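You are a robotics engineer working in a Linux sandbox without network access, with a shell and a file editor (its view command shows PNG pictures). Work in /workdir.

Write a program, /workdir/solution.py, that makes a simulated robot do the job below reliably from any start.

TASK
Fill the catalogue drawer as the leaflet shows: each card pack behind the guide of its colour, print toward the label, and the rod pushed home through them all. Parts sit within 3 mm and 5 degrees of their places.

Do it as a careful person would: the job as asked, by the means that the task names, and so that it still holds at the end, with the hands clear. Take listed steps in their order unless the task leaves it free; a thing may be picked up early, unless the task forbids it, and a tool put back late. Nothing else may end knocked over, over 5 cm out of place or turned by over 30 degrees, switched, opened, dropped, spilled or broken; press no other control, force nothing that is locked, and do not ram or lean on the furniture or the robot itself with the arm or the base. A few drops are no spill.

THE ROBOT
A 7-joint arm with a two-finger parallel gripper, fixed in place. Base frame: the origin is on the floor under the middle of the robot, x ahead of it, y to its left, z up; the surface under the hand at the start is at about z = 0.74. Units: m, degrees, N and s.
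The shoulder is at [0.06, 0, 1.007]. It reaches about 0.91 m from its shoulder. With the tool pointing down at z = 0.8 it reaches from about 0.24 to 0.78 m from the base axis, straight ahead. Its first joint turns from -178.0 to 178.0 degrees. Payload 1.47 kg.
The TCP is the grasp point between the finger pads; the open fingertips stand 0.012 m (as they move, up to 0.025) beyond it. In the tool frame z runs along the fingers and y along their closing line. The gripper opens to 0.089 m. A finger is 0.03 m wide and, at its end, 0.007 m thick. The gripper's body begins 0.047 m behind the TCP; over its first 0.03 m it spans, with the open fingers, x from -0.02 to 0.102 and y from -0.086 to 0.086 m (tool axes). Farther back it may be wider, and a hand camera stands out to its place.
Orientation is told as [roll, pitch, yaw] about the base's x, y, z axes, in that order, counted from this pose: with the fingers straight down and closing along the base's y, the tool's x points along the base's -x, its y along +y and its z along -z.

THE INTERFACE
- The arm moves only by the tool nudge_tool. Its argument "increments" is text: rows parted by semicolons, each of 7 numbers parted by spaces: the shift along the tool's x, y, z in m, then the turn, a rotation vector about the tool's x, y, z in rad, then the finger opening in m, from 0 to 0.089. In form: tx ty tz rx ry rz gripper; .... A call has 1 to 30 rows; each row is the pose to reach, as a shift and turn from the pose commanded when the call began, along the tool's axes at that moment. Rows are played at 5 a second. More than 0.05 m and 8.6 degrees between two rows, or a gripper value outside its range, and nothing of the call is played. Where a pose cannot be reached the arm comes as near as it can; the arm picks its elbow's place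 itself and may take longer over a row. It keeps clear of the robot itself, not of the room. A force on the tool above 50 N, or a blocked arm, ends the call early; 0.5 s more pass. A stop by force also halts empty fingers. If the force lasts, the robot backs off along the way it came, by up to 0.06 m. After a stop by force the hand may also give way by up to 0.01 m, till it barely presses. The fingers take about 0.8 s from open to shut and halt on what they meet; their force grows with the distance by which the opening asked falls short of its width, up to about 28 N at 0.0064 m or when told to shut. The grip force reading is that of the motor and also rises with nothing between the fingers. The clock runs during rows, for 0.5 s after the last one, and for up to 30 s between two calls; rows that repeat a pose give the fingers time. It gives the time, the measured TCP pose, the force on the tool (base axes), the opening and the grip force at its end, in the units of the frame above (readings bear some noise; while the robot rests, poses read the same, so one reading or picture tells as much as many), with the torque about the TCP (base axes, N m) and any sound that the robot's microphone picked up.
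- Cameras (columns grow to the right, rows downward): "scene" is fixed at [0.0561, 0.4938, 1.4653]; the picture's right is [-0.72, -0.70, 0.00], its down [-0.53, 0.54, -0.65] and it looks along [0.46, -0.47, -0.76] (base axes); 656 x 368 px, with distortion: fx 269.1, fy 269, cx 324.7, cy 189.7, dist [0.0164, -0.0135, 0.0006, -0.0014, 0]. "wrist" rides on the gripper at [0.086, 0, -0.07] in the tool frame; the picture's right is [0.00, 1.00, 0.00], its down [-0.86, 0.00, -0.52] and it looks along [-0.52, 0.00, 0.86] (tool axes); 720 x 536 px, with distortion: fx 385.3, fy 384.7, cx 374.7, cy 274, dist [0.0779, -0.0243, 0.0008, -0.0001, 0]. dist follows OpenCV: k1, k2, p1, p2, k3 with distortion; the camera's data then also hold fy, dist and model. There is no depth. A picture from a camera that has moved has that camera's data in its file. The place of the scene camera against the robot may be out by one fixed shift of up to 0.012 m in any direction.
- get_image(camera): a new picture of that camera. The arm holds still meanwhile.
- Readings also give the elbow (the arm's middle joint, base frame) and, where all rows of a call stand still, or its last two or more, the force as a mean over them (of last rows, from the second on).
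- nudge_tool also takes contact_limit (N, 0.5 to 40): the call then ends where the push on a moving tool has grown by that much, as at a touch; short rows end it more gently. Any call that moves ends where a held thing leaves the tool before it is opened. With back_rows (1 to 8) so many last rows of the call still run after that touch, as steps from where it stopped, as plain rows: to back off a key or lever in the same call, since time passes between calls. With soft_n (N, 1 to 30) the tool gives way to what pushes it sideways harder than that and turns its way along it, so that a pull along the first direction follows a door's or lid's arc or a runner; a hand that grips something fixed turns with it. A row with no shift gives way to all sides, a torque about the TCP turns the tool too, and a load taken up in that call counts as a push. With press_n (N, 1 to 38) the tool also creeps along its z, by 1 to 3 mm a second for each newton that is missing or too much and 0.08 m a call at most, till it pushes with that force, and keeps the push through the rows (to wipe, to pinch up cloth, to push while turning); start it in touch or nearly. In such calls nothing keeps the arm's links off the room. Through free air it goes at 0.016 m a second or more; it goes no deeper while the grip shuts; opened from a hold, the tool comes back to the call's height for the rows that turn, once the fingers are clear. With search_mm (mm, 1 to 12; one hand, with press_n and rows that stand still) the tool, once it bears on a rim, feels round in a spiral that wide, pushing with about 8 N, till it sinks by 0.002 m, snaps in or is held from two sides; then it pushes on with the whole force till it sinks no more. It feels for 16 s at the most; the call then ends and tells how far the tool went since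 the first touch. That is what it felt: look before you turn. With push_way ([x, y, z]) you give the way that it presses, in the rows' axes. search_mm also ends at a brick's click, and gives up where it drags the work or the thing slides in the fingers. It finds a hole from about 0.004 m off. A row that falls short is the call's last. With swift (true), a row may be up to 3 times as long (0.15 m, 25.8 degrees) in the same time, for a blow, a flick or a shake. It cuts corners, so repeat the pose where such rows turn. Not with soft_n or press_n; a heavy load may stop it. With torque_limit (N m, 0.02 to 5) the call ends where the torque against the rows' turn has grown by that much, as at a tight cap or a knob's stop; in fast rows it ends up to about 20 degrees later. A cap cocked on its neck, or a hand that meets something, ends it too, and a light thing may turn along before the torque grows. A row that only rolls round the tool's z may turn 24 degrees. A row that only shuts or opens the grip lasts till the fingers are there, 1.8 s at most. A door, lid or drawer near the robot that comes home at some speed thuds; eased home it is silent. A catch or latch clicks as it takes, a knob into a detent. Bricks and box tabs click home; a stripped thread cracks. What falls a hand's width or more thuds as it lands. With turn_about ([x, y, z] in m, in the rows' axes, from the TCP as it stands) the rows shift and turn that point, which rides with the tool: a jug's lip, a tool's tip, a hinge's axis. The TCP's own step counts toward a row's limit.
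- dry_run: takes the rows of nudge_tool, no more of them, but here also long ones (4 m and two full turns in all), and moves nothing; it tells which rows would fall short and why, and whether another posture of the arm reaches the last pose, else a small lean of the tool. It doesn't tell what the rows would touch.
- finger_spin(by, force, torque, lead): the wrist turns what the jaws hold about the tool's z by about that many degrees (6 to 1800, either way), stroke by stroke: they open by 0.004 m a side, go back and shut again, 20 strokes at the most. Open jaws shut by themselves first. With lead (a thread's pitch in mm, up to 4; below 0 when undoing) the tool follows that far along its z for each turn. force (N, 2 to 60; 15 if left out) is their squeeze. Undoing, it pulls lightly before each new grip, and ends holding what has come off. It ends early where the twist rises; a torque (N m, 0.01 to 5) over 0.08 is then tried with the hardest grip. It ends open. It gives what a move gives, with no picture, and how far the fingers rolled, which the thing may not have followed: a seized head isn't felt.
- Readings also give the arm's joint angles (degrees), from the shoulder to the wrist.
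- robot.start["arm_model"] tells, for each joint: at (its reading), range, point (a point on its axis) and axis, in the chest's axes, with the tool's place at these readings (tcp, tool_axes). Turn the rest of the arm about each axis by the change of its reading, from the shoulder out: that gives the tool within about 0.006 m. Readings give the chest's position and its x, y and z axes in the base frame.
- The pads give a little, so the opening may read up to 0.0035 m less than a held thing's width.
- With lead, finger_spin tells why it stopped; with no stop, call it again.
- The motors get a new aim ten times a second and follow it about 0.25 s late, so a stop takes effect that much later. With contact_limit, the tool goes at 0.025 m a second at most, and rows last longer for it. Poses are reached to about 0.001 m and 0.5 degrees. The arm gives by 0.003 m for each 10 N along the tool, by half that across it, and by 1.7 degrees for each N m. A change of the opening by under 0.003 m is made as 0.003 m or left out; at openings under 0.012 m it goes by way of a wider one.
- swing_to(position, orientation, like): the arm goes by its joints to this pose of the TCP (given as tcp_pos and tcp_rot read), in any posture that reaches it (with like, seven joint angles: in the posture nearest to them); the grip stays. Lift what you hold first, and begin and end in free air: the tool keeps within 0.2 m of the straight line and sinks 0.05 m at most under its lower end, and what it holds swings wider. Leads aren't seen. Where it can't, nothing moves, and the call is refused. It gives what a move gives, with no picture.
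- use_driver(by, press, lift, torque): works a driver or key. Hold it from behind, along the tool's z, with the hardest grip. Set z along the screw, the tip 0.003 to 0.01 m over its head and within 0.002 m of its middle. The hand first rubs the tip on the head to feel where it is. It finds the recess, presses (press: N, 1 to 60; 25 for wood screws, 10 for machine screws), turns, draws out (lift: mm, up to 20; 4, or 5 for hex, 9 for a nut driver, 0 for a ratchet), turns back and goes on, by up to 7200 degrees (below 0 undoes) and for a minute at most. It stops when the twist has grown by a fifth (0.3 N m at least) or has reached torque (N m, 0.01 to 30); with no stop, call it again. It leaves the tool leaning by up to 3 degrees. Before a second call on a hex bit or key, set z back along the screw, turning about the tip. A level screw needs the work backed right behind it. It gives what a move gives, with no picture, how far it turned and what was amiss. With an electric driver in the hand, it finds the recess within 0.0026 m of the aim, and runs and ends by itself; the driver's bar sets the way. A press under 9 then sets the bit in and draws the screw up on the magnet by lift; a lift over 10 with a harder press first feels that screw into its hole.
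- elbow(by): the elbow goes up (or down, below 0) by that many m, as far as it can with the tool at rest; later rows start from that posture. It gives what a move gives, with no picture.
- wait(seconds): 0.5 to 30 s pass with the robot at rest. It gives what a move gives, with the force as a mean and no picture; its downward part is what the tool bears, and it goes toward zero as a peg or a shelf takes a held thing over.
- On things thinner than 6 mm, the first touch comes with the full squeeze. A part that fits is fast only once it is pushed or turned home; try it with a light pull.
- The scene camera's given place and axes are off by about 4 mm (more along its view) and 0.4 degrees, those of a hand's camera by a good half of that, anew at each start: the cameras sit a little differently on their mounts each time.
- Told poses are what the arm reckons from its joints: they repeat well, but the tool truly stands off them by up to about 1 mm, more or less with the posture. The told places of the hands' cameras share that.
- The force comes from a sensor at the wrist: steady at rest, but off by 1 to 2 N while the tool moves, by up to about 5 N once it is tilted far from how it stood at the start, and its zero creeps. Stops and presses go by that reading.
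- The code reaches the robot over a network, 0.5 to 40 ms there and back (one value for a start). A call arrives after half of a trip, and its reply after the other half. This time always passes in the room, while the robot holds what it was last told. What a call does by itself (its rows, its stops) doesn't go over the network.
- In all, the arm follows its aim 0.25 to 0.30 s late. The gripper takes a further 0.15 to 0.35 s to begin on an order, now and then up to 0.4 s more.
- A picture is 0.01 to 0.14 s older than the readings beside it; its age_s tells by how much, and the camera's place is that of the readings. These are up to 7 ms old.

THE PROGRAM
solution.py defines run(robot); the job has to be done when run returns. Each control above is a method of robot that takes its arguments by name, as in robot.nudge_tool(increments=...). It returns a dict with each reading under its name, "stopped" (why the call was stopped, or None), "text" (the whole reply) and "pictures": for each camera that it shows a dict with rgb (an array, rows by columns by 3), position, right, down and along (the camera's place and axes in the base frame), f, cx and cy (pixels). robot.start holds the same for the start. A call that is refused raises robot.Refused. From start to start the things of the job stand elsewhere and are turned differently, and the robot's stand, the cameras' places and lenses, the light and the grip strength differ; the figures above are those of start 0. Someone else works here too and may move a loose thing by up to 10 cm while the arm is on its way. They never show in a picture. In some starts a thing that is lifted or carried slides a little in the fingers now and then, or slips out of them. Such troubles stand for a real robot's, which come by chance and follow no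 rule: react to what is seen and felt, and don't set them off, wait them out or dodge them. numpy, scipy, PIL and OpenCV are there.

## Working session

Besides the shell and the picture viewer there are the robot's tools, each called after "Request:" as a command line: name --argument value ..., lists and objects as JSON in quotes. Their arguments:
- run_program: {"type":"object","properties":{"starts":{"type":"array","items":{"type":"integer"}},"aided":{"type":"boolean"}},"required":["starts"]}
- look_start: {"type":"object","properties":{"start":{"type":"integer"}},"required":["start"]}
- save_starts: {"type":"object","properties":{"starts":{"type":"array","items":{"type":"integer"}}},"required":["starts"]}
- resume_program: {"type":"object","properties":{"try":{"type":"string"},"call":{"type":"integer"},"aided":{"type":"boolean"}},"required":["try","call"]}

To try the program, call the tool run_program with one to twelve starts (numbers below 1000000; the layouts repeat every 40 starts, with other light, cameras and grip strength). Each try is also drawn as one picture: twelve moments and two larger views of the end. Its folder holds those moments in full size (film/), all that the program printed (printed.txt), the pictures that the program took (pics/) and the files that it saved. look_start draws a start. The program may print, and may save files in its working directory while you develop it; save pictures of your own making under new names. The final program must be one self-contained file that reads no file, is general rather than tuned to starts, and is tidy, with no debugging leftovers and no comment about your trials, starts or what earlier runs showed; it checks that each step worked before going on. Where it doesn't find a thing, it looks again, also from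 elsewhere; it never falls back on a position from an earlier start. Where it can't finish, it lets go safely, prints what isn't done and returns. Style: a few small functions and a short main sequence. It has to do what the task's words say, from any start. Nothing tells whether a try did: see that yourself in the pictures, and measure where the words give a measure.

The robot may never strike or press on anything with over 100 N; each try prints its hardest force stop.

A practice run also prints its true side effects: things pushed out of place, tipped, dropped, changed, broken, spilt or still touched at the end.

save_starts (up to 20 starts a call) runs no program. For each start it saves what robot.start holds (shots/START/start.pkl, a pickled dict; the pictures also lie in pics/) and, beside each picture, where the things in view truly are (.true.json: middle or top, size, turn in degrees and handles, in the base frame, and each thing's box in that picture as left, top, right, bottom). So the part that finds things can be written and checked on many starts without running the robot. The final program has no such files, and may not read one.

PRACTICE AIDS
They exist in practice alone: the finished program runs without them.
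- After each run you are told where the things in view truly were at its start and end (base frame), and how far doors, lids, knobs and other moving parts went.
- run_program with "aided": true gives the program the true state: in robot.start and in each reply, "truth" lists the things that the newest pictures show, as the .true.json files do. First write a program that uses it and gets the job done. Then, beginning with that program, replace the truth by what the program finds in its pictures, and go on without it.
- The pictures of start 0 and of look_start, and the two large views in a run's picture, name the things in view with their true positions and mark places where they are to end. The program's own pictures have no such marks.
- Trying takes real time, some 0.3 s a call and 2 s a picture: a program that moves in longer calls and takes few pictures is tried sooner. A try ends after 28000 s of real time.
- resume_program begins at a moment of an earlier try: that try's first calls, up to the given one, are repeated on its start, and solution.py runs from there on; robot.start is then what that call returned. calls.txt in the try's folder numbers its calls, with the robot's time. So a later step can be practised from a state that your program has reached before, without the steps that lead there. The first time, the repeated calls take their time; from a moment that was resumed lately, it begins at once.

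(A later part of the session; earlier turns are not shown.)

```bash
cd /workdir; sed -n 1,620p solution.py
```

```text
"""Fills the catalogue drawer from back to front, as its leaflet shows, and pushes the rod home through it.

Every thing is a few boxes whose edges are fitted to the wrist camera's pictures. The same boxes tell where the hand
has room. Each part is looked at before it is taken, in the hand and in its place; one that is lost is looked for.
"""
import contextlib
import functools
import itertools

import cv2
import numpy as np
from scipy import fft
from scipy.optimize import linear_sum_assignment
from scipy.spatial.transform import Rotation

# Lengths are in mm and angles in degrees. A box is (x0, x1, y0, y1, z0, z1) in its thing's frame.
TABLE = 740.0
SLOTS = -90 + 32 * np.arange(7)
DRAWER = [(-144.5, -134, -73.5, 73.5, 0, 66), (-134, 108, 67.5, 73.5, 0, 66), (-134, 108, -73.5, -67.5, 0, 66),
          (108, 126, -78, 78, 0, 94), (-134, 108, -67.5, 67.5, 0, 14),
          *((x - 1.3, x + 1.3, y - 0.15, y + 0.15, 18, 54) for x in SLOTS for y in (-63.3, 63.3))]
RIBS_AND_PULL = [(-134, 108, 63.5, 67.5, 14, 64), (-134, 108, -67.5, -63.5, 14, 64), (126, 145, -3, 3, 43, 58)]
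CONTENTS = [(-134, 108, -67, 67, 14, 108)]
PACK = [(-12, 12, -62.5, 62.5, 0, 75)]
FOLLOWER = [(-7, 7, -62.5, 62.5, 0, 78)]
GUIDE = [(-1, 1, -67, 67, 0, 75)]
PACK_STAND = [(-108, 108, -72, 72, 0, 18)]
GUIDE_STAND = [(-126, 126, -75.5, 75.5, 0, 26)]
ROD = [(-272, 0, -2.4, 2.4, -0.3, 0.3), (0, 20, -9, 9, -0.3, 0.3)]
REST = [(-228, -9, -20, 20, 0, 6), (-228, -216, -20, 20, 6, 29), (-21, -9, -20, 20, 6, 29)]
LEAFLET = [(-210, 210, 12 * i, 170, 20 * i, 20 * i + 27) for i in range(13)]

# The leaflet's order, from the back of the drawer to its label, with the place of each guide's tab.
TABS = {'white': -42, 'purple': 42, 'orange': 0, 'blue': -42, 'yellow': 42, 'green': 0, 'red': -42}
# The red, green and blue of each part, up to the light's strength and cast.
PACKS = {'white pack': (95, 94, 92), 'purple pack': (80, 71, 85), 'orange pack': (96, 80, 61),
         'blue pack': (72, 79, 89), 'yellow pack': (95, 90, 64), 'green pack': (74, 84, 71),
         'red pack': (91, 65, 60), 'follower': (66, 51, 45)}
GUIDES = {'white guide': (73, 68, 64), 'purple guide': (52, 43, 57), 'orange guide': (75, 55, 35),
          'blue guide': (39, 45, 59), 'yellow guide': (81, 72, 37), 'green guide': (39, 52, 39),
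          'red guide': (64, 39, 37)}
IN_THE_OPEN = {'white guide': (87, 84, 81), 'purple guide': (60, 48, 66), 'orange guide': (90, 64, 40),
               'blue guide': (46, 56, 71), 'yellow guide': (87, 78, 37), 'green guide': (56, 74, 56),
               'red guide': (82, 47, 44), 'rod': (83, 73, 49), **PACKS}
ON_TABLE = (5, 5, 0, 0, 0, 3)
CARRY, SWING = 185, 245
CAMERA = (86, 0, -70, -31.1, 0, 90)
CROSS = np.cross(np.eye(3)[:, None], np.eye(3))
CELL = 4.0
GRID = np.stack(np.meshgrid(np.arange(-300, 1140, CELL), np.arange(-960, 960, CELL)), -1)


# ---------------------------------------------------------------- geometry

def placed(place, turn):
    matrix = np.eye(4)
    matrix[:3, 3], matrix[:3, :3] = place, turn.as_matrix()
    return matrix


def pose(x=0.0, y=0.0, z=0.0, roll=0.0, pitch=0.0, yaw=0.0):
    return placed((x, y, z), Rotation.from_euler('xyz', [roll, pitch, yaw], degrees=True))


# Where a part can stand for a while, in the drawer's frame. A guide is too wide to stand level between the sides.
ON_FRONT = pose(117, 0, 94)
AGAINST_FRONT = [pose(x, 0, 14, pitch=lean) for x, lean in ((72, 23.5), (88.5, 12), (79, 12))]
ASKEW = [AGAINST_FRONT[1] @ pose(0, 25 * side, 30.5, roll=27 * side) for side in (1, -1)]
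AGAINST_SIDE = [pose(x, 90 * side, 0, pitch=12, yaw=-90 * side) for x in (-70, 40) for side in (1, -1)]


def inv(matrix):
    return np.linalg.inv(matrix)


def apply(matrix, points):
    return np.asarray(points, float) @ matrix[:3, :3].T + matrix[:3, 3]


def yaw_of(matrix):
    return np.degrees(np.arctan2(matrix[1, 0], matrix[0, 0]))


def wrap(angle):
    return (angle + 180) % 360 - 180


def azimuth(matrix):
    return np.degrees(np.arctan2(matrix[1, 3], matrix[0, 3]))


def turn_of(matrix):
    return Rotation.from_matrix(matrix[:3, :3])


def angles_of(matrix):
    return turn_of(matrix).as_euler('xyz', degrees=True)


def apart(first, second):
    return np.linalg.norm((first - second)[:3, 3])


def lattice(xs, ys, zs):
    return np.stack(np.meshgrid(xs, ys, zs, indexing='ij'), -1).astype(float)


def cloud(xs, ys, zs):
    return lattice(xs, ys, zs).reshape(-1, 3)


def inside(boxes, points):
    boxes, points = np.asarray(boxes, float), points[..., None, :]
    return ((points > boxes[:, ::2]) & (points < boxes[:, 1::2])).all(-1).any(-1)


def lowest(boxes, frame):
    return frame[2, 3] + (np.reshape(boxes, (-1, 3, 2)) * frame[2, :3, None]).min(2).sum(1).min()


def ranges(boxes, eye, rays):
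    """After how many of its lengths each ray from the eye enters one of the boxes."""
    boxes, rays = np.asarray(boxes, float), rays[..., None, :] + 1e-9
    low, high = (boxes[:, ::2] + 0.05 - eye) / rays, (boxes[:, 1::2] - 0.05 - eye) / rays
    enter, leave = np.minimum(low, high).max(-1), np.maximum(low, high).min(-1)
    return np.where((enter < leave) & (leave > 0), enter, np.inf).min(-1)


def outline(boxes, step=3.0):
    """Points along the outer edges of a body made of boxes, and the direction of the edge at each."""
    points, directions = [], []
    for box in np.reshape(boxes, (-1, 3, 2)).astype(float):
        for a, b, c in ((0, 1, 2), (1, 2, 0), (2, 0, 1)):
            count = int((box[a, 1] - box[a, 0]) / step)
            edge = np.zeros((2, 2, count, 3))
            edge[..., a] = np.linspace(*box[a], 2 * count + 1)[1::2]
            edge[..., b], edge[..., c] = box[b][:, None, None], box[c][:, None]
            edge, axes = edge.reshape(-1, 3), np.eye(3)
            filled = sum(inside(boxes, edge + 0.2 * (i * axes[b] + j * axes[c])) for i in (-1, 1) for j in (-1, 1))
            points.append(edge[filled == 1])
            directions.append(np.tile(axes[a], (len(points[-1]), 1)))
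    return np.vstack(points), np.vstack(directions)


class Thing:
    """A rigid thing: its boxes, and its pose on the table or on the thing that carries it."""

    def __init__(self, name, boxes, place, carrier=None, faint=()):
        self.name, self.boxes, self.place, self.carrier, self.faint = name, boxes, place, carrier, faint
        self.colour, self.misses, self.fumbles, self.pushes, self.margin = None, 0, 0, [], 1.5

    @property
    def kind(self):
        return self.name.split()[-1]

    @property
    def solid(self):
        return [*self.boxes, *self.faint]

    @property
    def pose(self):
        return self.place if self.carrier is None else self.carrier.pose @ self.place

    @property
    def size(self):
        return np.ptp(np.reshape(self.boxes[0], (3, 2)), axis=1)

    @property
    def middle(self):
        return apply(self.pose, np.reshape(self.boxes[0], (3, 2)).mean(1))

    def move_to(self, target):
        self.place = target if self.carrier is None else inv(self.carrier.pose) @ target

    def hand_over(self, carrier):
        where, self.carrier = self.pose, carrier
        self.move_to(where)

    def load(self, things):
        return [thing for thing in things if thing.carrier is self]

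    def meets(self, boxes, frame, margin):
        """Tells whether boxes at a pose come within a margin of the thing: whether no axis parts them."""
        own, other = (np.reshape(body, (-1, 3, 2)) for body in (self.solid, boxes))
        frame = inv(self.pose) @ frame
        sides = frame[:3, :3].T
        axes = np.concatenate([np.eye(3), sides, *(sides @ CROSS)]).T
        gaps = np.abs((apply(frame, other.mean(2)) - own.mean(2)[:, None]) @ axes)
        spans = (np.ptp(own, axis=2) @ np.abs(axes))[:, None] + np.ptp(other, axis=2) @ np.abs(sides @ axes)
        return (gaps <= spans / 2 + margin * np.linalg.norm(axes, axis=0) + 1e-6).all(2).any()

    def edges(self, things):
        """The outline of the thing and of what it carries."""
        pieces = [(np.eye(4), *outline(self.boxes))] + [(t.place, *outline(t.boxes)) for t in self.load(things)]
        return (np.vstack([apply(place, points) for place, points, _ in pieces]),
                np.vstack([directions @ place[:3, :3].T for place, _, directions in pieces]))


# ---------------------------------------------------------------- vision

class View:
    """A picture of the wrist camera. The mount is the camera's error on the hand, shared by all views."""

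    def __init__(self, picture, mount, opening=89.0):
        self.rgb = cv2.GaussianBlur(np.sqrt(picture['rgb'].astype(np.float32) / 255), (0, 0), 0.8)
        self.told = np.eye(4)
        self.told[:3] = np.column_stack([picture['right'], picture['down'], picture['along'],
                                         1000 * np.array(picture['position'])])
        self.lens, self.mount = picture, mount
        self.free = np.zeros(self.rgb.shape[:2], np.uint8)
        self.free[4:-4, 4:-4] = 1
        for side in (-1, 1):
            inner, outer = side * (opening / 2 - 3), side * (opening / 2 + 14)
            corners = [(x, y, z) for x in (-18, 18) for y, z in
                       ((inner, 28 - 0.0018 * opening ** 2), (outer, 28 - 0.0018 * opening ** 2),
                        (inner, -35), (outer + side * 22, -35))]
            pixels = self.pixels(apply(inv(pose(*CAMERA)), corners))
            cv2.fillConvexPoly(self.free, cv2.convexHull(pixels.astype(np.int32)), 0)

    @property
    def pose(self):
        return self.told @ pose(*self.mount)

    def pixels(self, local):
        k1, k2, p1, p2, _ = self.lens['dist']
        x, y = (np.clip(local[..., i] / np.maximum(local[..., 2], 1), -1.5, 1.5) for i in (0, 1))
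        r = x * x + y * y
        radial = 1 + k1 * r + k2 * r * r
        return np.stack([(x * radial + 2 * p1 * x * y + p2 * (r + 2 * x * x)) * self.lens['f'] + self.lens['cx'],
                         (y * radial + 2 * p2 * x * y + p1 * (r + 2 * y * y)) * self.lens['fy'] + self.lens['cy']], -1)

    def project(self, points):
        return self.pixels(apply(inv(self.pose), points))

    def sample(self, pixels, image=None):
        image = self.rgb if image is None else image
        grid = np.float32(pixels if pixels.ndim == 3 else pixels[None])
        values = cv2.remap(image, grid[..., 0], grid[..., 1], cv2.INTER_LINEAR)
        return values if pixels.ndim == 3 else values[0]

    def sees(self, points, things):
        seen = self.sample(self.project(points), self.free) > 0
        for thing in things:
            back = inv(thing.pose)
            eye = apply(back, self.pose[:3, 3])
            seen[seen] = ranges(thing.solid, eye, apply(back, points[seen]) - eye) > 1
        return seen


def match_edges(view, points, directions, reach):
    """For points on expected edges: the pixel of the nearby edge in the picture, the normal, and its strength."""
    pixels = view.project(points)
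    along = view.project(points + directions) - pixels
    along /= np.linalg.norm(along, axis=1, keepdims=True) + 1e-9
    normal = along[:, ::-1] * [1, -1]
    offsets = np.arange(-reach - 1, reach + 1.1, 0.5)
    line = pixels[:, None] + offsets[:, None] * normal[:, None]
    profile = sum(view.sample(line + shift * along[:, None]) for shift in (-2, -1, 0, 1, 2)) / 5
    slope = np.linalg.norm(profile[:, 2:] - profile[:, :-2], axis=2)
    before, middle, after = slope[:, :-2], slope[:, 1:-1], slope[:, 2:]
    peaks = np.where((middle >= before) & (middle > after), middle, 0)
    best = np.arange(len(points)), np.argmax(np.sqrt(peaks) / (1 + (offsets[2:-2] / reach) ** 2), axis=1)
    between = 0.25 * (before - after)[best] / np.minimum((before - 2 * middle + after)[best], -1e-6)
    found = pixels + (offsets[2:-2][best[1]] + np.clip(between, -0.25, 0.25))[:, None] * normal
    return found, normal, peaks[best]


def fit(thing, views, things, freedom, reaches=(6, 4, 3, 2, 2), calibrate=False):
    """Moves a thing, with what it carries, until its edges lie on those in the views.

    freedom is how far each of its six coordinates may be off. Returns the share of edges that were found."""
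    start, mount = thing.pose, views[0].mount
    points, directions = thing.edges(things)
    spread = np.r_[freedom, np.array([3, 3, 3, 0.3, 0.3, 0.3]) * calibrate]
    free, state, mount_before = np.flatnonzero(spread), np.zeros(12), mount.copy()

    def errors(values):
        frame, camera = start @ pose(*values[:6]), pose(*(mount_before + values[6:]))
        return np.concatenate([((view.pixels(apply(inv(view.told @ camera) @ frame, p)) - found) * normal).sum(1)
                               for view, p, found, normal, _ in matches])

    for reach in reaches:
        matches, lengthwise, frame = [], [], thing.pose
        for view in views:
            seen = view.sees(apply(frame, points), things)
            if seen.any():
                matches.append((view, points[seen], *match_edges(
                    view, apply(frame, points[seen]), directions[seen] @ frame[:3, :3].T, reach)))
                lengthwise.append(np.abs(directions[seen, 0]) > 0.5)
        if sum(len(match[1]) for match in matches) < 20:
            return 0.0
        strength = np.concatenate([match[4] for match in matches])
        for _ in range(3):
            error = errors(state)
            jacobian = np.column_stack([(errors(state + 0.01 * np.eye(12)[i]) - error) / 0.01 for i in free])
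            weight = 0.2 * np.minimum(strength / 0.04, 1) ** 2 / (1 + (error / (0.3 * reach)) ** 2) ** 2
            state[free] -= np.linalg.solve(jacobian.T @ (weight[:, None] * jacobian) + np.diag(spread[free] ** -2.0),
                                           jacobian.T @ (weight * error) + state[free] / spread[free] ** 2)
        thing.move_to(start @ pose(*state[:6]))
        mount[:] = mount_before + state[6:]
    good, lengthwise = (np.abs(errors(state)) < 1.2) & (strength > 0.012), np.concatenate(lengthwise)
    share = min((good[group].sum() + 10 * good.mean()) / (group.sum() + 10) for group in (lengthwise, ~lengthwise))
    return share * min(len(good) / 30, 1)


def best_fit(thing, views, things, freedom=ON_TABLE, shifts=((0,), (0, 5), (0, -5), (5,), (-5,)), **options):
    """The best of several fits, each begun with another shift, as edges that lie close together can be mixed up."""
    mount = views[0].mount
    start, mount_before, fits = thing.place, mount.copy(), []
    for shift in shifts:
        thing.place, mount[:] = start @ pose(*shift), mount_before
        fits.append((fit(thing, views, things, freedom, **options), thing.place, mount.copy()))
        if fits[-1][0] > 0.85:
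            break
    quality, thing.place, mount[:] = max(fits, key=lambda result: result[0] + 0.03 * (result is fits[0]))
    return quality


def edge_field(view, pixels):
    """The strength and direction of edges, as complex numbers with twice the angle of the edge's normal."""
    image = view.sample(pixels, cv2.GaussianBlur(view.rgb, (0, 0), 1))
    slope = (cv2.Sobel(image, -1, 1, 0) + 1j * cv2.Sobel(image, -1, 0, 1)) / 8
    field = (slope ** 2).sum(-1)
    return field / (np.abs(field) + 0.025 ** 2)


def whiteness(view, pixels):
    darkest = view.rgb.min(2)
    return np.clip(5 * (view.sample(pixels, darkest) / np.median(darkest) - 1.1), 0, 1)


def top_view(views, height, feature):
    """A feature of the pictures, laid on the level plane at a height and averaged over the views."""
    total, count = 0, 0.5
    points = np.dstack([GRID, np.full(GRID.shape[:2], TABLE + height)])
    for view in views:
        pixels = view.project(points)
        seen = cv2.erode(view.sample(pixels, view.free), np.ones((3, 3)))
        total, count = total + seen * feature(view, pixels), count + seen
    return total / count


def best_place(layers, allowed, yaws=range(0, 360, 3)):
    """The pose on the table at which the layers, each (map, points, weights, order of the angle), agree best."""
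    best, place = -np.inf, None
    spectra = [fft.fft2(np.complex64(layer[0])) for layer in layers]
    for yaw in yaws:
        product = 0
        for spectrum, (_, points, weights, order) in zip(spectra, layers):
            kernel = np.zeros(allowed.shape, np.complex64)
            columns, rows = np.rint(apply(pose(yaw=yaw), points)[:, :2] / CELL).astype(int).T
            np.add.at(kernel, (rows, columns), weights * np.exp(1j * order * np.radians(yaw)))
            product = product + spectrum * fft.fft2(kernel).conj()
        score = np.where(allowed, fft.ifft2(product).real, -np.inf)
        peak = np.unravel_index(np.argmax(score), score.shape)
        if score[peak] > best:
            best, place = score[peak], pose(*GRID[peak], TABLE, yaw=yaw)
    return place


def search(thing, views, things, *where):
    """Finds a thing, with what it carries, by its level edges."""
    points, directions = thing.edges(things)
    heights = np.where(np.abs(directions[:, 2]) < 0.5, 4 * np.round(points[:, 2] / 4), 0)
    levels = [heights == h for h in np.unique(heights) if h > 7 and np.sum(heights == h) > 40]
    weights = -(directions[:, 0] + 1j * directions[:, 1]) ** 2 / np.sum(levels)
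    layers = [(top_view(views, points[on, 2].mean(), edge_field), points[on], weights[on], 2) for on in levels]
    thing.move_to(best_place(layers, *where))
    fit(thing, views, things, ON_TABLE, reaches=(8, 6, 4))
    return best_fit(thing, views, things)


def near(place, radius):
    return np.linalg.norm(GRID - place[:2, 3], axis=2) < radius


def find_leaflet(views, allowed):
    points = cloud(range(-228, 229, 4), range(-16, 32, 4), 0)
    paper = (np.abs(points[:, 0]) < 210) & (points[:, 1] >= 0)
    weights = np.where(paper, 1 / paper.sum(), -1 / (~paper).sum())
    return best_place([(top_view(views, 10, whiteness), points, weights, 0)], allowed)


def colour_of(part, views, things):
    box = part.boxes[0]
    across, heights = ((-1.2, 1.2), (64, 68, 72)) if box[1] < 2 else ((-3, 0, 3), box[5] + 0.1)
    points = apply(part.pose, cloud(across, range(-56, 57, 8), heights))
    samples = [view.sample(view.project(points))[view.sees(points, things)] for view in views]
    return np.median(np.vstack([np.ones(3), *samples]), axis=0)


def print_contrast(pack, side, views, things):
    """How strongly a title stands out on one face of a pack, in each view that shows it well; below 0 if blank."""
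    patch = lattice(12.2 * side, side * np.arange(-54, -10), np.arange(53, 74))[0]
    points, contrasts = apply(pack.pose, patch), []
    for view in views:
        eye = apply(inv(pack.pose), view.pose[:3, 3]) - (0, 0, 60)
        if side * eye[0] > 0.3 * np.linalg.norm(eye) and view.sees(points.reshape(-1, 3), things).all():
            face = view.sample(view.project(points)).mean(2)
            upward, along = face.mean(0), face[:, 9:-6].mean(1)
            paper = np.minimum(np.maximum.accumulate(upward), np.maximum.accumulate(upward[::-1])[::-1])
            contrasts.append(((paper - upward).max() + np.abs(np.diff(along, 2)).mean()) / face.mean() - 0.018)
    return contrasts


def name_parts(parts, views, things, palette):
    """Gives each part the name and shape that go with its colour. Returns the worst colour error."""
    colours = [colour_of(part, views, things) for part in parts]
    ratios = np.log(colours)[:, None] - np.log(list(palette.values()))
    ratios -= ratios.mean((0, 1))
    errors = np.linalg.norm(ratios - 0.7 * ratios.mean(2, keepdims=True), axis=2)
    rows, columns = linear_sum_assignment(errors)
    for part, colour, column in zip(parts, colours, columns):
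        part.name, part.colour = list(palette)[column], colour
        if part.name == 'follower':
            part.boxes = FOLLOWER
    return errors[rows, columns].max()


def turn_round(parts):
    for part in parts:
        part.place = part.place @ pose(yaw=180)


def face_packs(stand, views, things):
    """Turns the parts of a pack stand so that their x axes point out of the printed faces. False if none shows."""
    packs = [part for part in stand.load(things) if part.name != 'follower']
    front, back = (np.median([c for pack in packs for c in print_contrast(pack, side, views, things)] or [0])
                   for side in (1, -1))
    if back > front:
        turn_round(stand.load(things))
    return max(front, back) > 0


def tab_shows(guide, turn, views, things):
    """The share of a tab's upper edge that the views show, with the guide turned by so much."""
    rim = Thing('tab', [(*guide.boxes[1][:4], 93.5, 94)], guide.pose @ pose(yaw=turn))
    return fit(rim, views, [thing for thing in things if thing is not guide], (1, 0, 0, 0, 0, 0), (3, 2))


def face_guides(stand, views, things):
    """Adds the tabs, and turns the guides so that their tabs are on the sides that the leaflet shows."""
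    guides = stand.load(things)
    for guide in guides:
        middle = TABS[guide.name.split()[0]]
        guide.boxes = GUIDE + [(-1, 1, middle - 22.5, middle + 22.5, 75, 94)]
    if sum(tab_shows(guide, 180, views, []) - tab_shows(guide, 0, views, []) for guide in guides) > 0:
        turn_round(guides)


# ---------------------------------------------------------------- the arm

class Failed(Exception):
    """A step that didn't work."""


class Dropped(Failed):
    """What the fingers held has left them."""


def fingertips(x, y, z, heading, lean):
    """The tool's pose with the fingertips at a point, and both the camera and the lean toward the heading."""
    return pose(x, y, z, 0, 180 + lean, 180 + heading) @ pose(z=-25)


def heading_of(tool):
    """The tool's heading, counted so that the last joint stays within its range."""
    return azimuth(tool) + wrap(np.degrees(np.arctan2(tool[0, 1], -tool[1, 1])) - azimuth(tool))


def between(start, end, step):
    """Poses along the straight way from one pose of the tool to another."""
    first, last = heading_of(start), heading_of(end)
    rest = [turn_of(pose(yaw=-h) @ p) for h, p in ((first, start), (last, end))]
    turn, shift = (rest[1] * rest[0].inv()).as_rotvec(), (end - start)[:3, 3]
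    count = int(max(np.linalg.norm(shift) / step, (abs(last - first) + np.degrees(np.linalg.norm(turn))) / 8)) + 1
    path = []
    for share in np.arange(1, count + 1) / count:
        path.append(pose(*start[:3, 3] + share * shift, yaw=first + share * (last - first)))
        path[-1][:3, :3] = path[-1][:3, :3] @ (Rotation.from_rotvec(share * turn) * rest[0]).as_matrix()
    return path


def raised(tool, height):
    """The same pose, lifted until the fingertips are at least that high over the table."""
    return pose(z=max(TABLE + height - apply(tool, (0, 0, 25))[2], 0)) @ tool


def backed(tool, distance):
    """The same pose, drawn back upward in the plane between the fingers."""
    up = (0, 0, 1) - tool[2, 1] * tool[:3, 1]
    return pose(*distance * up / np.linalg.norm(up)) @ tool


def drawn_in(tool):
    """The same pose, shifted to where the wrist is well within the arm's reach."""
    wrist = apply(tool, (0, 0, -250))[:2]
    return pose(*wrist * (450 / np.linalg.norm(wrist) - 1)) @ tool


class Arm:
    def __init__(self, robot):
        self.robot, self.state, self.mount = robot, robot.start, np.zeros(6)
        self.aim, self.opening, self.held = self.pose, 89.0, 0.0
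        self.model = {key: np.array(value, float) for key, value in robot.start['arm_model'].items()}

    @property
    def pose(self):
        return pose(*1000 * np.array(self.state['tcp_pos']), *self.state['tcp_rot']) @ pose(pitch=180)

    @property
    def width(self):
        return 1000 * self.state['width']

    def forward(self, angles):
        """The tool's place and axes at these joint angles, and a point and the axis of each joint."""
        turns = Rotation.from_rotvec(self.model['axis'] * (angles - self.model['at'])[:, None], degrees=True)
        turn, shift, points, axes = np.eye(3), np.array(self.state['chest position']), [], []
        for joint, point, axis in zip(turns.as_matrix(), self.model['point'], self.model['axis']):
            points.append(turn @ point + shift)
            axes.append(turn @ axis)
            turn, shift = turn @ joint, shift + turn @ (point - joint @ point)
        return turn @ self.model['tcp'] + shift, turn @ self.model['tool_axes'].T, np.array(points), np.array(axes)

    def posture(self, tool):
        """Joint angles for a pose of the tool, with the elbow up and a little reach to spare; or None."""
        goal = apply(pose(yaw=azimuth(tool)), (8, 0, 0)) + tool[:3, 3]
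        angles = np.array([azimuth(tool), 10, 0, 110, 0, 70, azimuth(tool) - heading_of(tool)])
        for _ in range(30):
            place, turn, points, axes = self.forward(angles)
            error = np.r_[goal / 1000 - place, 0.3 * Rotation.from_matrix(tool[:3, :3] @ turn.T).as_rotvec()]
            if np.linalg.norm(error) < 0.001:
                return angles
            jacobian = np.vstack([np.cross(axes, place - points).T, 0.3 * axes.T]) * (1, 1, 0, 1, 1, 1, 1)
            change = np.degrees(jacobian.T @ np.linalg.solve(jacobian @ jacobian.T + 1e-4 * np.eye(6), error))
            angles = np.clip(angles + change * min(1, 25 / np.abs(change).max()), *(self.model['range'] + (7, -7)).T)
        return None

    def reaches(self, *tools):
        return all(self.posture(tool) is not None for tool in tools)

    def play(self, path, **options):
        """Follows a list of poses. Returns False if the arm was stopped or fell short."""
        for first in range(0, len(path), 30):
            steps = [inv(self.aim) @ tool for tool in path[first:first + 30]]
            rows = [(*step[:3, 3] / 1000, *turn_of(step).as_rotvec(), self.opening / 1000) for step in steps]
            self.state = self.robot.nudge_tool(
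                increments=';'.join(' '.join(f'{value:.6f}' for value in row) for row in rows), **options)
            self.aim = self.aim @ steps[-1]
            if self.held and self.width < (self.held + self.opening) / 2:
                self.aim, self.held = self.pose, 0.0
                raise Dropped('a part slipped out of the fingers')
            if self.state['stopped'] or apart(self.aim, self.pose) > 8:
                self.aim = self.pose
                return False
        return True

    def move(self, *goals, step=40, **options):
        legs = zip((self.aim,) + goals, goals)
        return self.play([tool for start, end in legs for tool in between(start, end, step)], **options)

    def lifted(self, tool, height):
        """The same pose lifted to a height, or nearly so at the end of the arm's reach."""
        options = [raised(tool, z) for z in range(height, min(height, CARRY) - 25, -12)]
        return next(filter(self.reaches, options), options[0])

    def travel(self, goal, height=CARRY):
        """Goes to a pose in free air by way of a safe height, and brings the elbow up again if it has strayed."""
        above = self.lifted(goal, height)
        arrived = self.move(self.lifted(self.aim, height), above) or \
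            self.move(drawn_in(raised(self.aim, height)), drawn_in(above), above)
        like = self.posture(above)
        if like is not None and (not arrived or abs(self.state['joint angles'][2]) > 20):
            with contextlib.suppress(self.robot.Refused):
                self.state = self.robot.swing_to(position=(above[:3, 3] / 1000).tolist(), like=like.tolist(),
                                                 orientation=angles_of(above @ pose(pitch=180)).tolist())
                self.aim = above
        if not self.move(goal):
            raise Failed('the arm could not get there')
        drift = (self.pose - self.aim)[:3, 3]
        if np.linalg.norm(drift) > 1.2:
            self.aim = pose(*0.7 * drift) @ self.aim

    def grip(self, opening):
        self.opening, self.held = opening, 0.0
        self.play([self.aim] * 3)
        self.held = self.width if self.width > opening + 1 else 0.0

    def take(self, thing, grip, width):
        """Shuts the fingers at a grip on a thing, lightly if on its edges. Tells whether they hold its width."""
        self.grip(width - 3 if width > 40 else 0)
        if not self.held or abs(self.width - width) > 1.5 + width / 30:
            return False
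        error = inv(self.pose) @ thing.pose @ grip
        thing.carrier, thing.place = self, pose(error[0, 3], 0, error[2, 3], pitch=angles_of(error)[1]) @ inv(grip)
        return True

    def picture(self):
        return View(self.robot.get_image(camera='wrist')['pictures']['wrist'], self.mount, self.width)

    def look(self, point, heading=None, distance=330, slant=0):
        """Takes a picture of a point from above, or at a slant from the side of the heading."""
        heading = azimuth(pose(*point)) if heading is None else heading
        for lean in sorted((28, 20, 10, 0, 40, 50), key=lambda lean: abs(24 - slant - lean)):
            camera = pose(*point, 0, 180 + lean, 180 + heading) @ pose(0, 0, 0, *CAMERA[3:]) @ pose(z=-distance)
            if self.reaches(camera @ inv(pose(*CAMERA))):
                self.opening = self.opening if self.held else 89.0
                self.travel(camera @ inv(pose(*CAMERA)), SWING)
                return [self.picture()]
        return []


# The hand's body in the tool's frame, and the lengths of a finger with its thickness there.
HAND = [(-18, 20, -83, 83, -77, -52), (20, 104, -45, 45, -90, -47), (-48, 48, -48, 48, -295, -100)]
FINGER = {(17, 25): 7, (-19, 17): 14, (-25, -19): 19.5, (-32, -25): 26, (-50, -32): 45}


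def shortening(opening):
    """How much the fingers draw back as they open."""
    return np.interp(opening, (40, 60, 75, 89), (0, 3.6, 7.7, 13))
```

```bash
cd /workdir; cat src/d_job.py src/e_parts.py
```

```text
from c_arm import *

# The hand's body in the tool's frame, and the lengths of a finger with its thickness there.
HAND = [(-18, 20, -83, 83, -77, -52), (20, 104, -45, 45, -90, -47), (-48, 48, -48, 48, -295, -100)]
FINGER = {(17, 25): 7, (-19, 17): 14, (-25, -19): 19.5, (-32, -25): 26, (-50, -32): 45}


def shortening(opening):
    """How much the fingers draw back as they open."""
    return np.interp(opening, (40, 60, 75, 89), (0, 3.6, 7.7, 13))


def fingers(opening):
    return [(-15, 15, *sorted((side * opening / 2, side * (opening / 2 + thickness))), *length - shortening(opening))
            for side in (-1, 1) for length, thickness in FINGER.items()]


def clear(tool, opening, things, but=None, margin=1.5):
    """Tells whether the hand is clear of the table and the things at this pose."""
    boxes, close = fingers(opening), [thing for thing in things if apart(thing.pose, tool) < 450]
    return lowest(HAND, tool) > TABLE + 10 and lowest(boxes, tool) > TABLE and not any(
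        thing is not but and thing.meets(boxes, tool, margin) or thing.meets(HAND, tool, margin + 3.5)
        for thing in close)


# ---------------------------------------------------------------- finding things

class Desk:
    """What is known about the things on the table."""

    def __init__(self):
        self.drawer = Thing('drawer', DRAWER, pose(), faint=RIBS_AND_PULL)
        self.rest = Thing('rod rest', REST, pose())
        self.rod = Thing('rod', ROD, pose(z=32), self.rest)
        self.leaflet = Thing('leaflet', LEAFLET, pose())
        self.stands, self.things = [], [self.drawer, self.rest, self.rod]
        for name, base, part, count, pitch in [('guide stand', GUIDE_STAND, GUIDE, 7, 36)] + \
                2 * [('pack stand', PACK_STAND, PACK, 4, 56)]:
            stand = Thing(name, base, pose())
            self.stands.append(stand)
            self.things += [stand] + [Thing('part', part, pose(pitch * (slot - (count - 1) / 2), 0, 6), stand)
                                      for slot in range(count)]

    def part(self, name):
        return next(thing for thing in self.things if thing.name == name)

    def without(self, part):
        return [thing for thing in self.things if thing is not part]

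    def depth_on_table(self, point):
        """How far a point lies within the area that the things span, which is sure to be table."""
        corners = np.vstack([apply(thing.pose, outline(thing.boxes[:1])[0])
                             for thing in (self.drawer, self.rest, self.leaflet, *self.stands)])
        return cv2.pointPolygonTest(cv2.convexHull(np.float32(corners[:, :2])), point[:2].tolist(), True)


def sweep(arm, azimuths, radius):
    if azimuth(arm.pose) > np.mean(azimuths):
        azimuths = azimuths[::-1]
    return [view for angle in azimuths
            for view in arm.look(apply(pose(yaw=angle), (radius, 0, TABLE)), distance=520)]


def close_views(arm, thing):
    """Pictures of a thing from both its ends, and for the drawer with the hand turned both ways."""
    if thing.name == 'rod rest':
        return arm.look(apply(thing.pose, (-120, 0, 30)))
    views = []
    for side in (-1, 1):
        point = apply(thing.pose, (side * {'pack stand': 110, 'guide stand': 70}.get(thing.name, 0), 0, 60))
        views += arm.look(point, azimuth(thing.pose) + side * 65 * (thing.name == 'drawer'), distance=300)
    return views


def survey(arm, views):
    """Finds everything in the views and in closer ones. Returns None if something isn't found."""
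    desk, free = Desk(), np.ones(GRID.shape[:2], bool)
    for thing in [desk.drawer, *desk.stands, desk.rest]:
        family = [thing] + thing.load(desk.things)
        search(thing, views, family, free & near(desk.drawer.pose, 450) if thing is desk.rest else free)
        close = close_views(arm, thing)
        views += close
        search(thing, views, family, free & near(thing.pose, 150 if thing is not desk.rest else 300))
        best_fit(thing, views, family, reaches=(8, 6, 4, 3, 2, 2), calibrate=thing is desk.drawer)
        quality = best_fit(thing, close, family) if close else 0
        log(thing.name, round(quality, 2), thing.pose[:2, 3], round(yaw_of(thing.pose), 1), arm.mount)  # dbg
        if quality < 0.4:
            return None
        free &= ~near(thing.pose, 100)
    guide_stand, *pack_stands = desk.stands
    worst = max(name_parts(guide_stand.load(desk.things), views, desk.things, GUIDES),
                name_parts([p for stand in pack_stands for p in stand.load(desk.things)], views, desk.things, PACKS))
    log('colours', worst, [t.name for t in desk.things if t.carrier])  # dbg
    if worst > 0.25 or not all(face_packs(stand, views, desk.things) for stand in pack_stands):
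        return None
    face_guides(guide_stand, views, desk.things)
    beyond = ~near(pose(), np.linalg.norm(desk.drawer.pose[:2, 3]))
    desk.leaflet.move_to(find_leaflet(views, beyond & near(desk.drawer.pose, 380)))
    log('leaflet', desk.leaflet.pose[:2, 3], yaw_of(desk.leaflet.pose))  # dbg
    desk.things.append(desk.leaflet)
    return desk


def find_everything(arm):
    views = [arm.picture()]
    arm.travel(fingertips(*arm.pose[:2, 3], TABLE + 330, azimuth(arm.pose), 0), height=330)
    arm.robot.elbow(by=0.2)
    for azimuths, radius in (((-50, -25, 0, 25, 50), 600), ((-85, -62, -37, -12, 12, 37, 62, 85), 680),
                             ((-75, -50, -25, 0, 25, 50, 75), 520)):
        views += sweep(arm, azimuths, radius)
        desk = survey(arm, views)
        if desk:
            return desk
        views = []
    raise Failed('the things of the job were not found')


def stands_still(arm, desk, thing, view):
    """Fits a thing on the table to a new picture. If it has been moved, finds it anew and returns False."""
    before = thing.pose
    quality = best_fit(thing, [view], desk.things)
    log('  ', thing.name, round(quality, 2), (inv(before) @ thing.pose)[:2, 3], round(yaw_of(inv(before) @ thing.pose), 1))  # dbg
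    if quality > 0.48 and apart(before, thing.pose) < 4:
        return True
    thing.move_to(before)
    find_again(arm, desk, thing)
    return apart(before, thing.pose) < 2 and abs(yaw_of(inv(before) @ thing.pose)) < 1


def search_near(thing, views, things, place):
    return search(thing, views, things, near(place, 150), yaw_of(place) + np.arange(-60, 61, 3)) if views else 0


def find_again(arm, desk, thing):
    """Looks for a thing round the place where it stood, if need be from several sides."""
    before, views = thing.pose, []
    for x, y in ((0, 0), (-90, -60), (90, -60), (0, 90)):
        views += arm.look(apply(before, (x, y, 60)), distance=360)
        quality = search_near(thing, views, desk.things, before)
        log('AGAIN', thing.name, round(quality, 2), (inv(before) @ thing.pose)[:2, 3], round(yaw_of(inv(before) @ thing.pose), 1))  # dbg
        snap('again', arm, desk)  # dbg
        if quality > 0.6 - 0.05 * len(views):
            return
    raise Failed(f'the {thing.name} was not found again')
from d_job import *


# ---------------------------------------------------------------- guides and packs

# How far below its top a part may be held, and how far over its place it may then be let go. The fingers don't fit
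# between two guides, so a pack has to fall the last bit, and the farther it falls, the more it jumps aside.
HOLDS = {'follower': [(24, 20), (14, 36)], 'pack': [(14, 21), (9, 21), (9, 28), (9, 36)],
         'guide': [(depth, 36) for depth in (36, 27, 19, 11, 2, 7, -6, -11)]}


def place_of(name):
    """Where a part belongs, in the drawer's frame."""
    if name == 'follower':
        return pose(-126.5, 0, 14)
    colour, kind = name.split()
    return pose(SLOTS[list(TABS).index(colour)] - (15.5 if colour == 'white' else 16) * (kind == 'pack'), 0, 14)


def height_for(part):
    """How high the fingertips go with a part: one that lay loose may hang down from them."""
    return SWING if part.carrier is None else CARRY


def top_at(part, y):
    return max([part.size[2]] + [box[5] for box in part.boxes if box[2] < y < box[3]])


def from_above(tool):
    return tool[2, 2] < -0.15


def opening_for(width):
    return width + (6 if width > 40 else 10)


def can_take(arm, desk, part, grip, width):
    """Tells whether the hand gets to a grip and away from it. At a part's edges, the fingers may bear on its bed."""
    tool, opening, spare = part.pose @ grip, opening_for(width), 4.5 * (width > 40)
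    return from_above(tool) and not any(part.meets(fingers(opening), backed(tool, z), 1) for z in (0, 20, 45)) and \
        all(clear(backed(tool, z), opening, desk.things, part, part.margin) for z in (spare, 20, 45)) and \
        arm.reaches(tool, pose(z=TABLE + 70 - lowest(part.boxes, part.pose)) @ backed(tool, 60))


def ranked(options, effort, failures):
    """The options from easy to hard, shuffled a little after each failure so that it isn't just repeated."""
    random = np.random.default_rng(failures)
    return sorted(options, key=lambda option: effort(option) + random.uniform(0, 15 * failures))


def plan_grip(arm, desk, part):
    """The best pose of the tool on a part, and how far above its place the part has to be let go; or None."""
    (thickness, _, top), goal = part.size, desk.drawer.pose @ place_of(part.name)
    turns = {side: max(abs(heading_of(place @ fingertips(0, 0, 0, 90 * side, 0)) - azimuth(place))
                       for place in (part.pose, goal)) for side in (1, -1)}
    options = itertools.product((1, -1), (-50, -40, -30, -20, -15, -10, 0, 10, 15, 20, 30, 40, 50),
                                (0, -3, 3, -20, 20, -38, 38, -44, 44, -50, 50))

    def effort(option):
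        side, lean, y = option
        slant = 1 + (part.pose @ fingertips(0, 0, 0, 90 * side, lean))[2, 2]
        return abs(lean - 4) + abs(y) / 2 + max(turns[side] - 90, 0) / 2 + 100 * slant ** 2

    for (depth, most), (side, lean, y) in itertools.product(HOLDS[part.kind], ranked(options, effort, part.fumbles)):
        grip = fingertips(0, y, top - depth, 90 * side, lean)
        if top - depth > min(top_at(part, y - 15), top_at(part, y + 15)) - 7 or not from_above(part.pose @ grip):
            continue
        lifts = (z for z in itertools.count() if clear(pose(z=z) @ goal @ grip, thickness + 6, desk.things, part))
        if clear(pose(z=most) @ goal @ grip, thickness + 6, desk.things, part) and \
                can_take(arm, desk, part, grip, thickness) and \
                arm.reaches(goal @ grip, raised(goal @ grip, height_for(part))):
            return grip, next(lifts)
    return None


def see_in_stand(arm, desk, part, grip):
    """Looks at a part from over its grip. Tells whether it stands in its stand."""
    for _ in range(3):
        arm.opening = 89.0
        arm.travel(raised(part.pose @ grip, CARRY))
        view = arm.picture()
        if stands_still(arm, desk, part.carrier, view):
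            quality = fit(part, [view], desk.things, (1.5, 1 * (part.kind != 'guide'), 0, 0, 1, 1), (4, 3, 2))
            snap(part.name, arm, desk)  # dbg
            log('   part', round(quality, 2))  # dbg
            part.move_to(pose(*apply(part.pose, (0, 0, 60))[:2], TABLE + 6, yaw=yaw_of(part.pose)))
            return quality > 0.4
    return False


def fetch(arm, part, grip, width):
    """Takes a part and draws it out. Returns False if the hand meets something or doesn't get hold of the part."""
    log(part.name, 'grip', apply(grip, (0, 0, 25)), angles_of(grip), 't', arm.state['time_s'])  # dbg
    tool, opening = part.pose @ grip, opening_for(width)
    arm.opening = opening
    arm.travel(backed(tool, 60), height_for(part))
    arm.move(tool, step=5, contact_limit=5)
    held = apart(arm.pose, tool) < 7 and arm.take(part, grip, width)
    if not held:
        part.fumbles += 1
        arm.grip(opening)
    arm.move(backed(arm.aim, 30), step=8)
    return held


def set_down(arm, desk, part, place):
    """Stands the held part at a place in the drawer's frame and draws the hand back."""
    tool = desk.drawer.pose @ place @ inv(part.place)
    arm.travel(arm.lifted(backed(tool, 50), SWING), SWING)
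    arm.move(backed(tool, 50), backed(tool, -4), step=3, contact_limit=3)
    log('SET DOWN', part.name, (arm.pose - tool)[:3, 3], arm.state['force'])  # dbg
    arm.grip(opening_for(arm.held))
    part.carrier, part.place = None, desk.drawer.pose @ place
    arm.move(backed(arm.aim, 50), step=10)


def hold_at(desk, part, x=0.0, y=0.0, z=0.0, tilt=0.0):
    """The tool's pose with the held part off its place, its foot at height z and tilted about its leading corner."""
    half, x = part.boxes[0][3], place_of(part.name)[0, 3] + x
    return desk.drawer.pose @ pose(x, y + half, z, -tilt) @ pose(y=-half) @ inv(part.place)


def offset(desk, part):
    """Where a part is, from its place."""
    return inv(desk.drawer.pose @ place_of(part.name)) @ part.pose


def see_hold(desk, part, view):
    """Fits the held part to a picture, and tells whether it fits. Only a pack's top shows how it has slid."""
    held = part.place
    if part.kind == 'pack':
        shifts = [(0, y + 1.2 * roll, 0, roll) for roll in (0, -4, 4) for y in (0, -6, 6)]
        firm = fit(part, [view], desk.things, (1, 1, 1, 0.5, 0, 0.5), (4, 3)) + 0.05, part.place
        slid = best_fit(part, [view], desk.things, (1, 4, 3, 3, 0, 0.5), shifts, reaches=(12, 8, 4, 3)), part.place
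        quality, place = max(firm, slid, key=lambda result: result[0] * (apart(held, result[1]) < 10))
        part.place = place @ pose((inv(place) @ held)[0, 3])  # the fingers centre it better than the picture does
        fits = quality > (0.63 if apart(held, part.place) < 2 else 0.7)
    else:
        fits = fit(part, [view], desk.things, (1.5, 0, 0, 0, 0, 0.4), reaches=(8, 5, 3, 2)) > 0.45
    log('   hand', round(quality, 2) if part.kind == 'pack' else fits, (inv(held) @ part.place)[:3, 3], angles_of(inv(held) @ part.place))  # dbg
    if not fits:
        part.place = held
    return fits


def lower_guide(arm, desk, guide, bottom):
    """Sets one corner of the held guide into its groove, feels for the groove's end, and levels the guide."""
    at = functools.partial(hold_at, desk, guide)
    arm.move(at(0, -1.8, 105, 5), step=10)
    for x, touch in ((0, 1.5), (0.45, 2.5), (-0.45, 2.5)):
        if not arm.move(at(2 * x, -1.8, 68, 5), step=5, contact_limit=4):
            return
        if arm.move(at(2 * x, -1.8, 62, 5), at(x, -1.8, 58, 5), step=2, contact_limit=5) and \
                not arm.move(at(x, 4, 58, 5), step=0.8, contact_limit=touch):
            y = apply(offset(desk, guide), (0, 67, 0))[1] - 67
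            log('   corner True', x, round(y, 1))  # dbg
            if abs(y) < 3 and arm.move(at(x, y + 1, 55, 4), at(x, y + 0.6, 49), step=2, contact_limit=8):
                arm.move(at(x, y + 0.3, bottom), step=5, contact_limit=8)
                return


def lower_block(arm, desk, part, bottom):
    """Lowers the follower, or a pack past its guide's label. If it lands on a side, tries a little beside that."""
    at = functools.partial(hold_at, desk, part)
    aside, x = (0, 0, -0.8, 0.8)[part.misses % 4], 2 if part.name == 'follower' else 0.5
    past = aside + (0.3 + offset(desk, desk.part('follower'))[0, 3] / 2 if part.name == 'white pack' else 1.2)
    arm.move(at(aside, 0, 112), step=10)
    if arm.move(at(aside, 0, 102), at(past, 0, 96), at(past, 0, 85), at(x, 0, 69), step=4, contact_limit=5):
        for y in (0, 2, -2, 4, -4):
            if arm.move(at(x, y, 68), at(x, y, 58), at(0, y, bottom), step=4, contact_limit=5):
                log('   beside', y)  # dbg
                return


def put(arm, desk, part, lift):
    """Puts the held part into its place. Returns False if it has slid in the fingers or catches."""
    for _ in range(4):
        arm.travel(arm.lifted(hold_at(desk, part), CARRY + 12))
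        view = arm.picture()
        snap(part.name, arm, desk)  # dbg
        if stands_still(arm, desk, desk.drawer, view):
            break
    if see_hold(desk, part, view) or part.kind != 'pack':
        (lower_guide if part.kind == 'guide' else lower_block)(arm, desk, part, 14.5 + lift)
    log('   down', offset(desk, part)[:3, 3], angles_of(offset(desk, part)), arm.state['force'])  # dbg
    if offset(desk, part)[2, 3] > max(lift + 3, 25):
        return False
    arm.grip(part.size[0] + (2 if part.kind == 'pack' else 6))
    part.carrier, part.place = desk.drawer, place_of(part.name)
    arm.move(raised(arm.aim, 125), step=15)
    return True


def put_aside(arm, desk, part):
    """Stands the held part at the drawer's front, where it can be taken anew."""
    def effort(place):
        tool = desk.drawer.pose @ place @ inv(part.place)
        return not arm.reaches(tool, pose(z=50) @ tool), place[0, 0] < 0, -tool[:2, 2] @ tool[:2, 3]

    log('CAUGHT', part.name, offset(desk, part)[2, 3].round(1))  # dbg
    part.misses += 1
    arm.move(raised(arm.aim, 140), step=8)
    set_down(arm, desk, part, min(ASKEW if part.kind == 'guide' else (ON_FRONT, ON_FRONT @ pose(yaw=180)), key=effort))


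def is_seated(arm, desk, part):
    """Looks at a part from the front, where its height shows."""
    place = place_of(part.name)
    arm.opening = 89.0
    arm.travel(pose(*45 * desk.drawer.pose[:3, 0]) @ raised(arm.aim, CARRY))
    view = arm.picture()
    stands_still(arm, desk, desk.drawer, view)
    quality = fit(part, [view], desk.things, (3, 2, 3, 1, 1, 1))
    snap(part.name, arm, desk)  # dbg
    shift = offset(desk, part)
    log('   placed', round(quality, 2), shift[:3, 3], angles_of(shift))  # dbg
    seated = quality > 0.5 and apart(place, part.place) < 2.8
    part.place = place @ pose(*shift[:2, 3] * seated * (part.kind != 'guide'))
    return seated


def press_down(arm, part):
    """Presses on a part near both its ends with the shut fingers. Tells whether it is at its full depth then."""
    gaps = []
    for y in (-45, 45, -45):
        tools = [part.pose @ fingertips(0, y, top_at(part, y) + 15 * np.sin(np.radians(lean)), heading, lean)
                 for lean in (0, 15, 30) for heading in (90, -90)]
        tool = next((tool for tool in tools if arm.reaches(tool, raised(tool, 150))), None)
        if tool is None:
            return False
        arm.opening = 0
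        arm.travel(raised(tool, 150), 150)
        arm.move(pose(z=-3) @ tool, step=3, contact_limit=6)
        gaps.append((arm.pose - tool)[2, 3])
    log('PRESSED', part.name, np.round(gaps, 1))  # dbg
    arm.move(raised(arm.aim, 150), step=15)
    return np.abs(gaps[1:]).max() < 2.5
```

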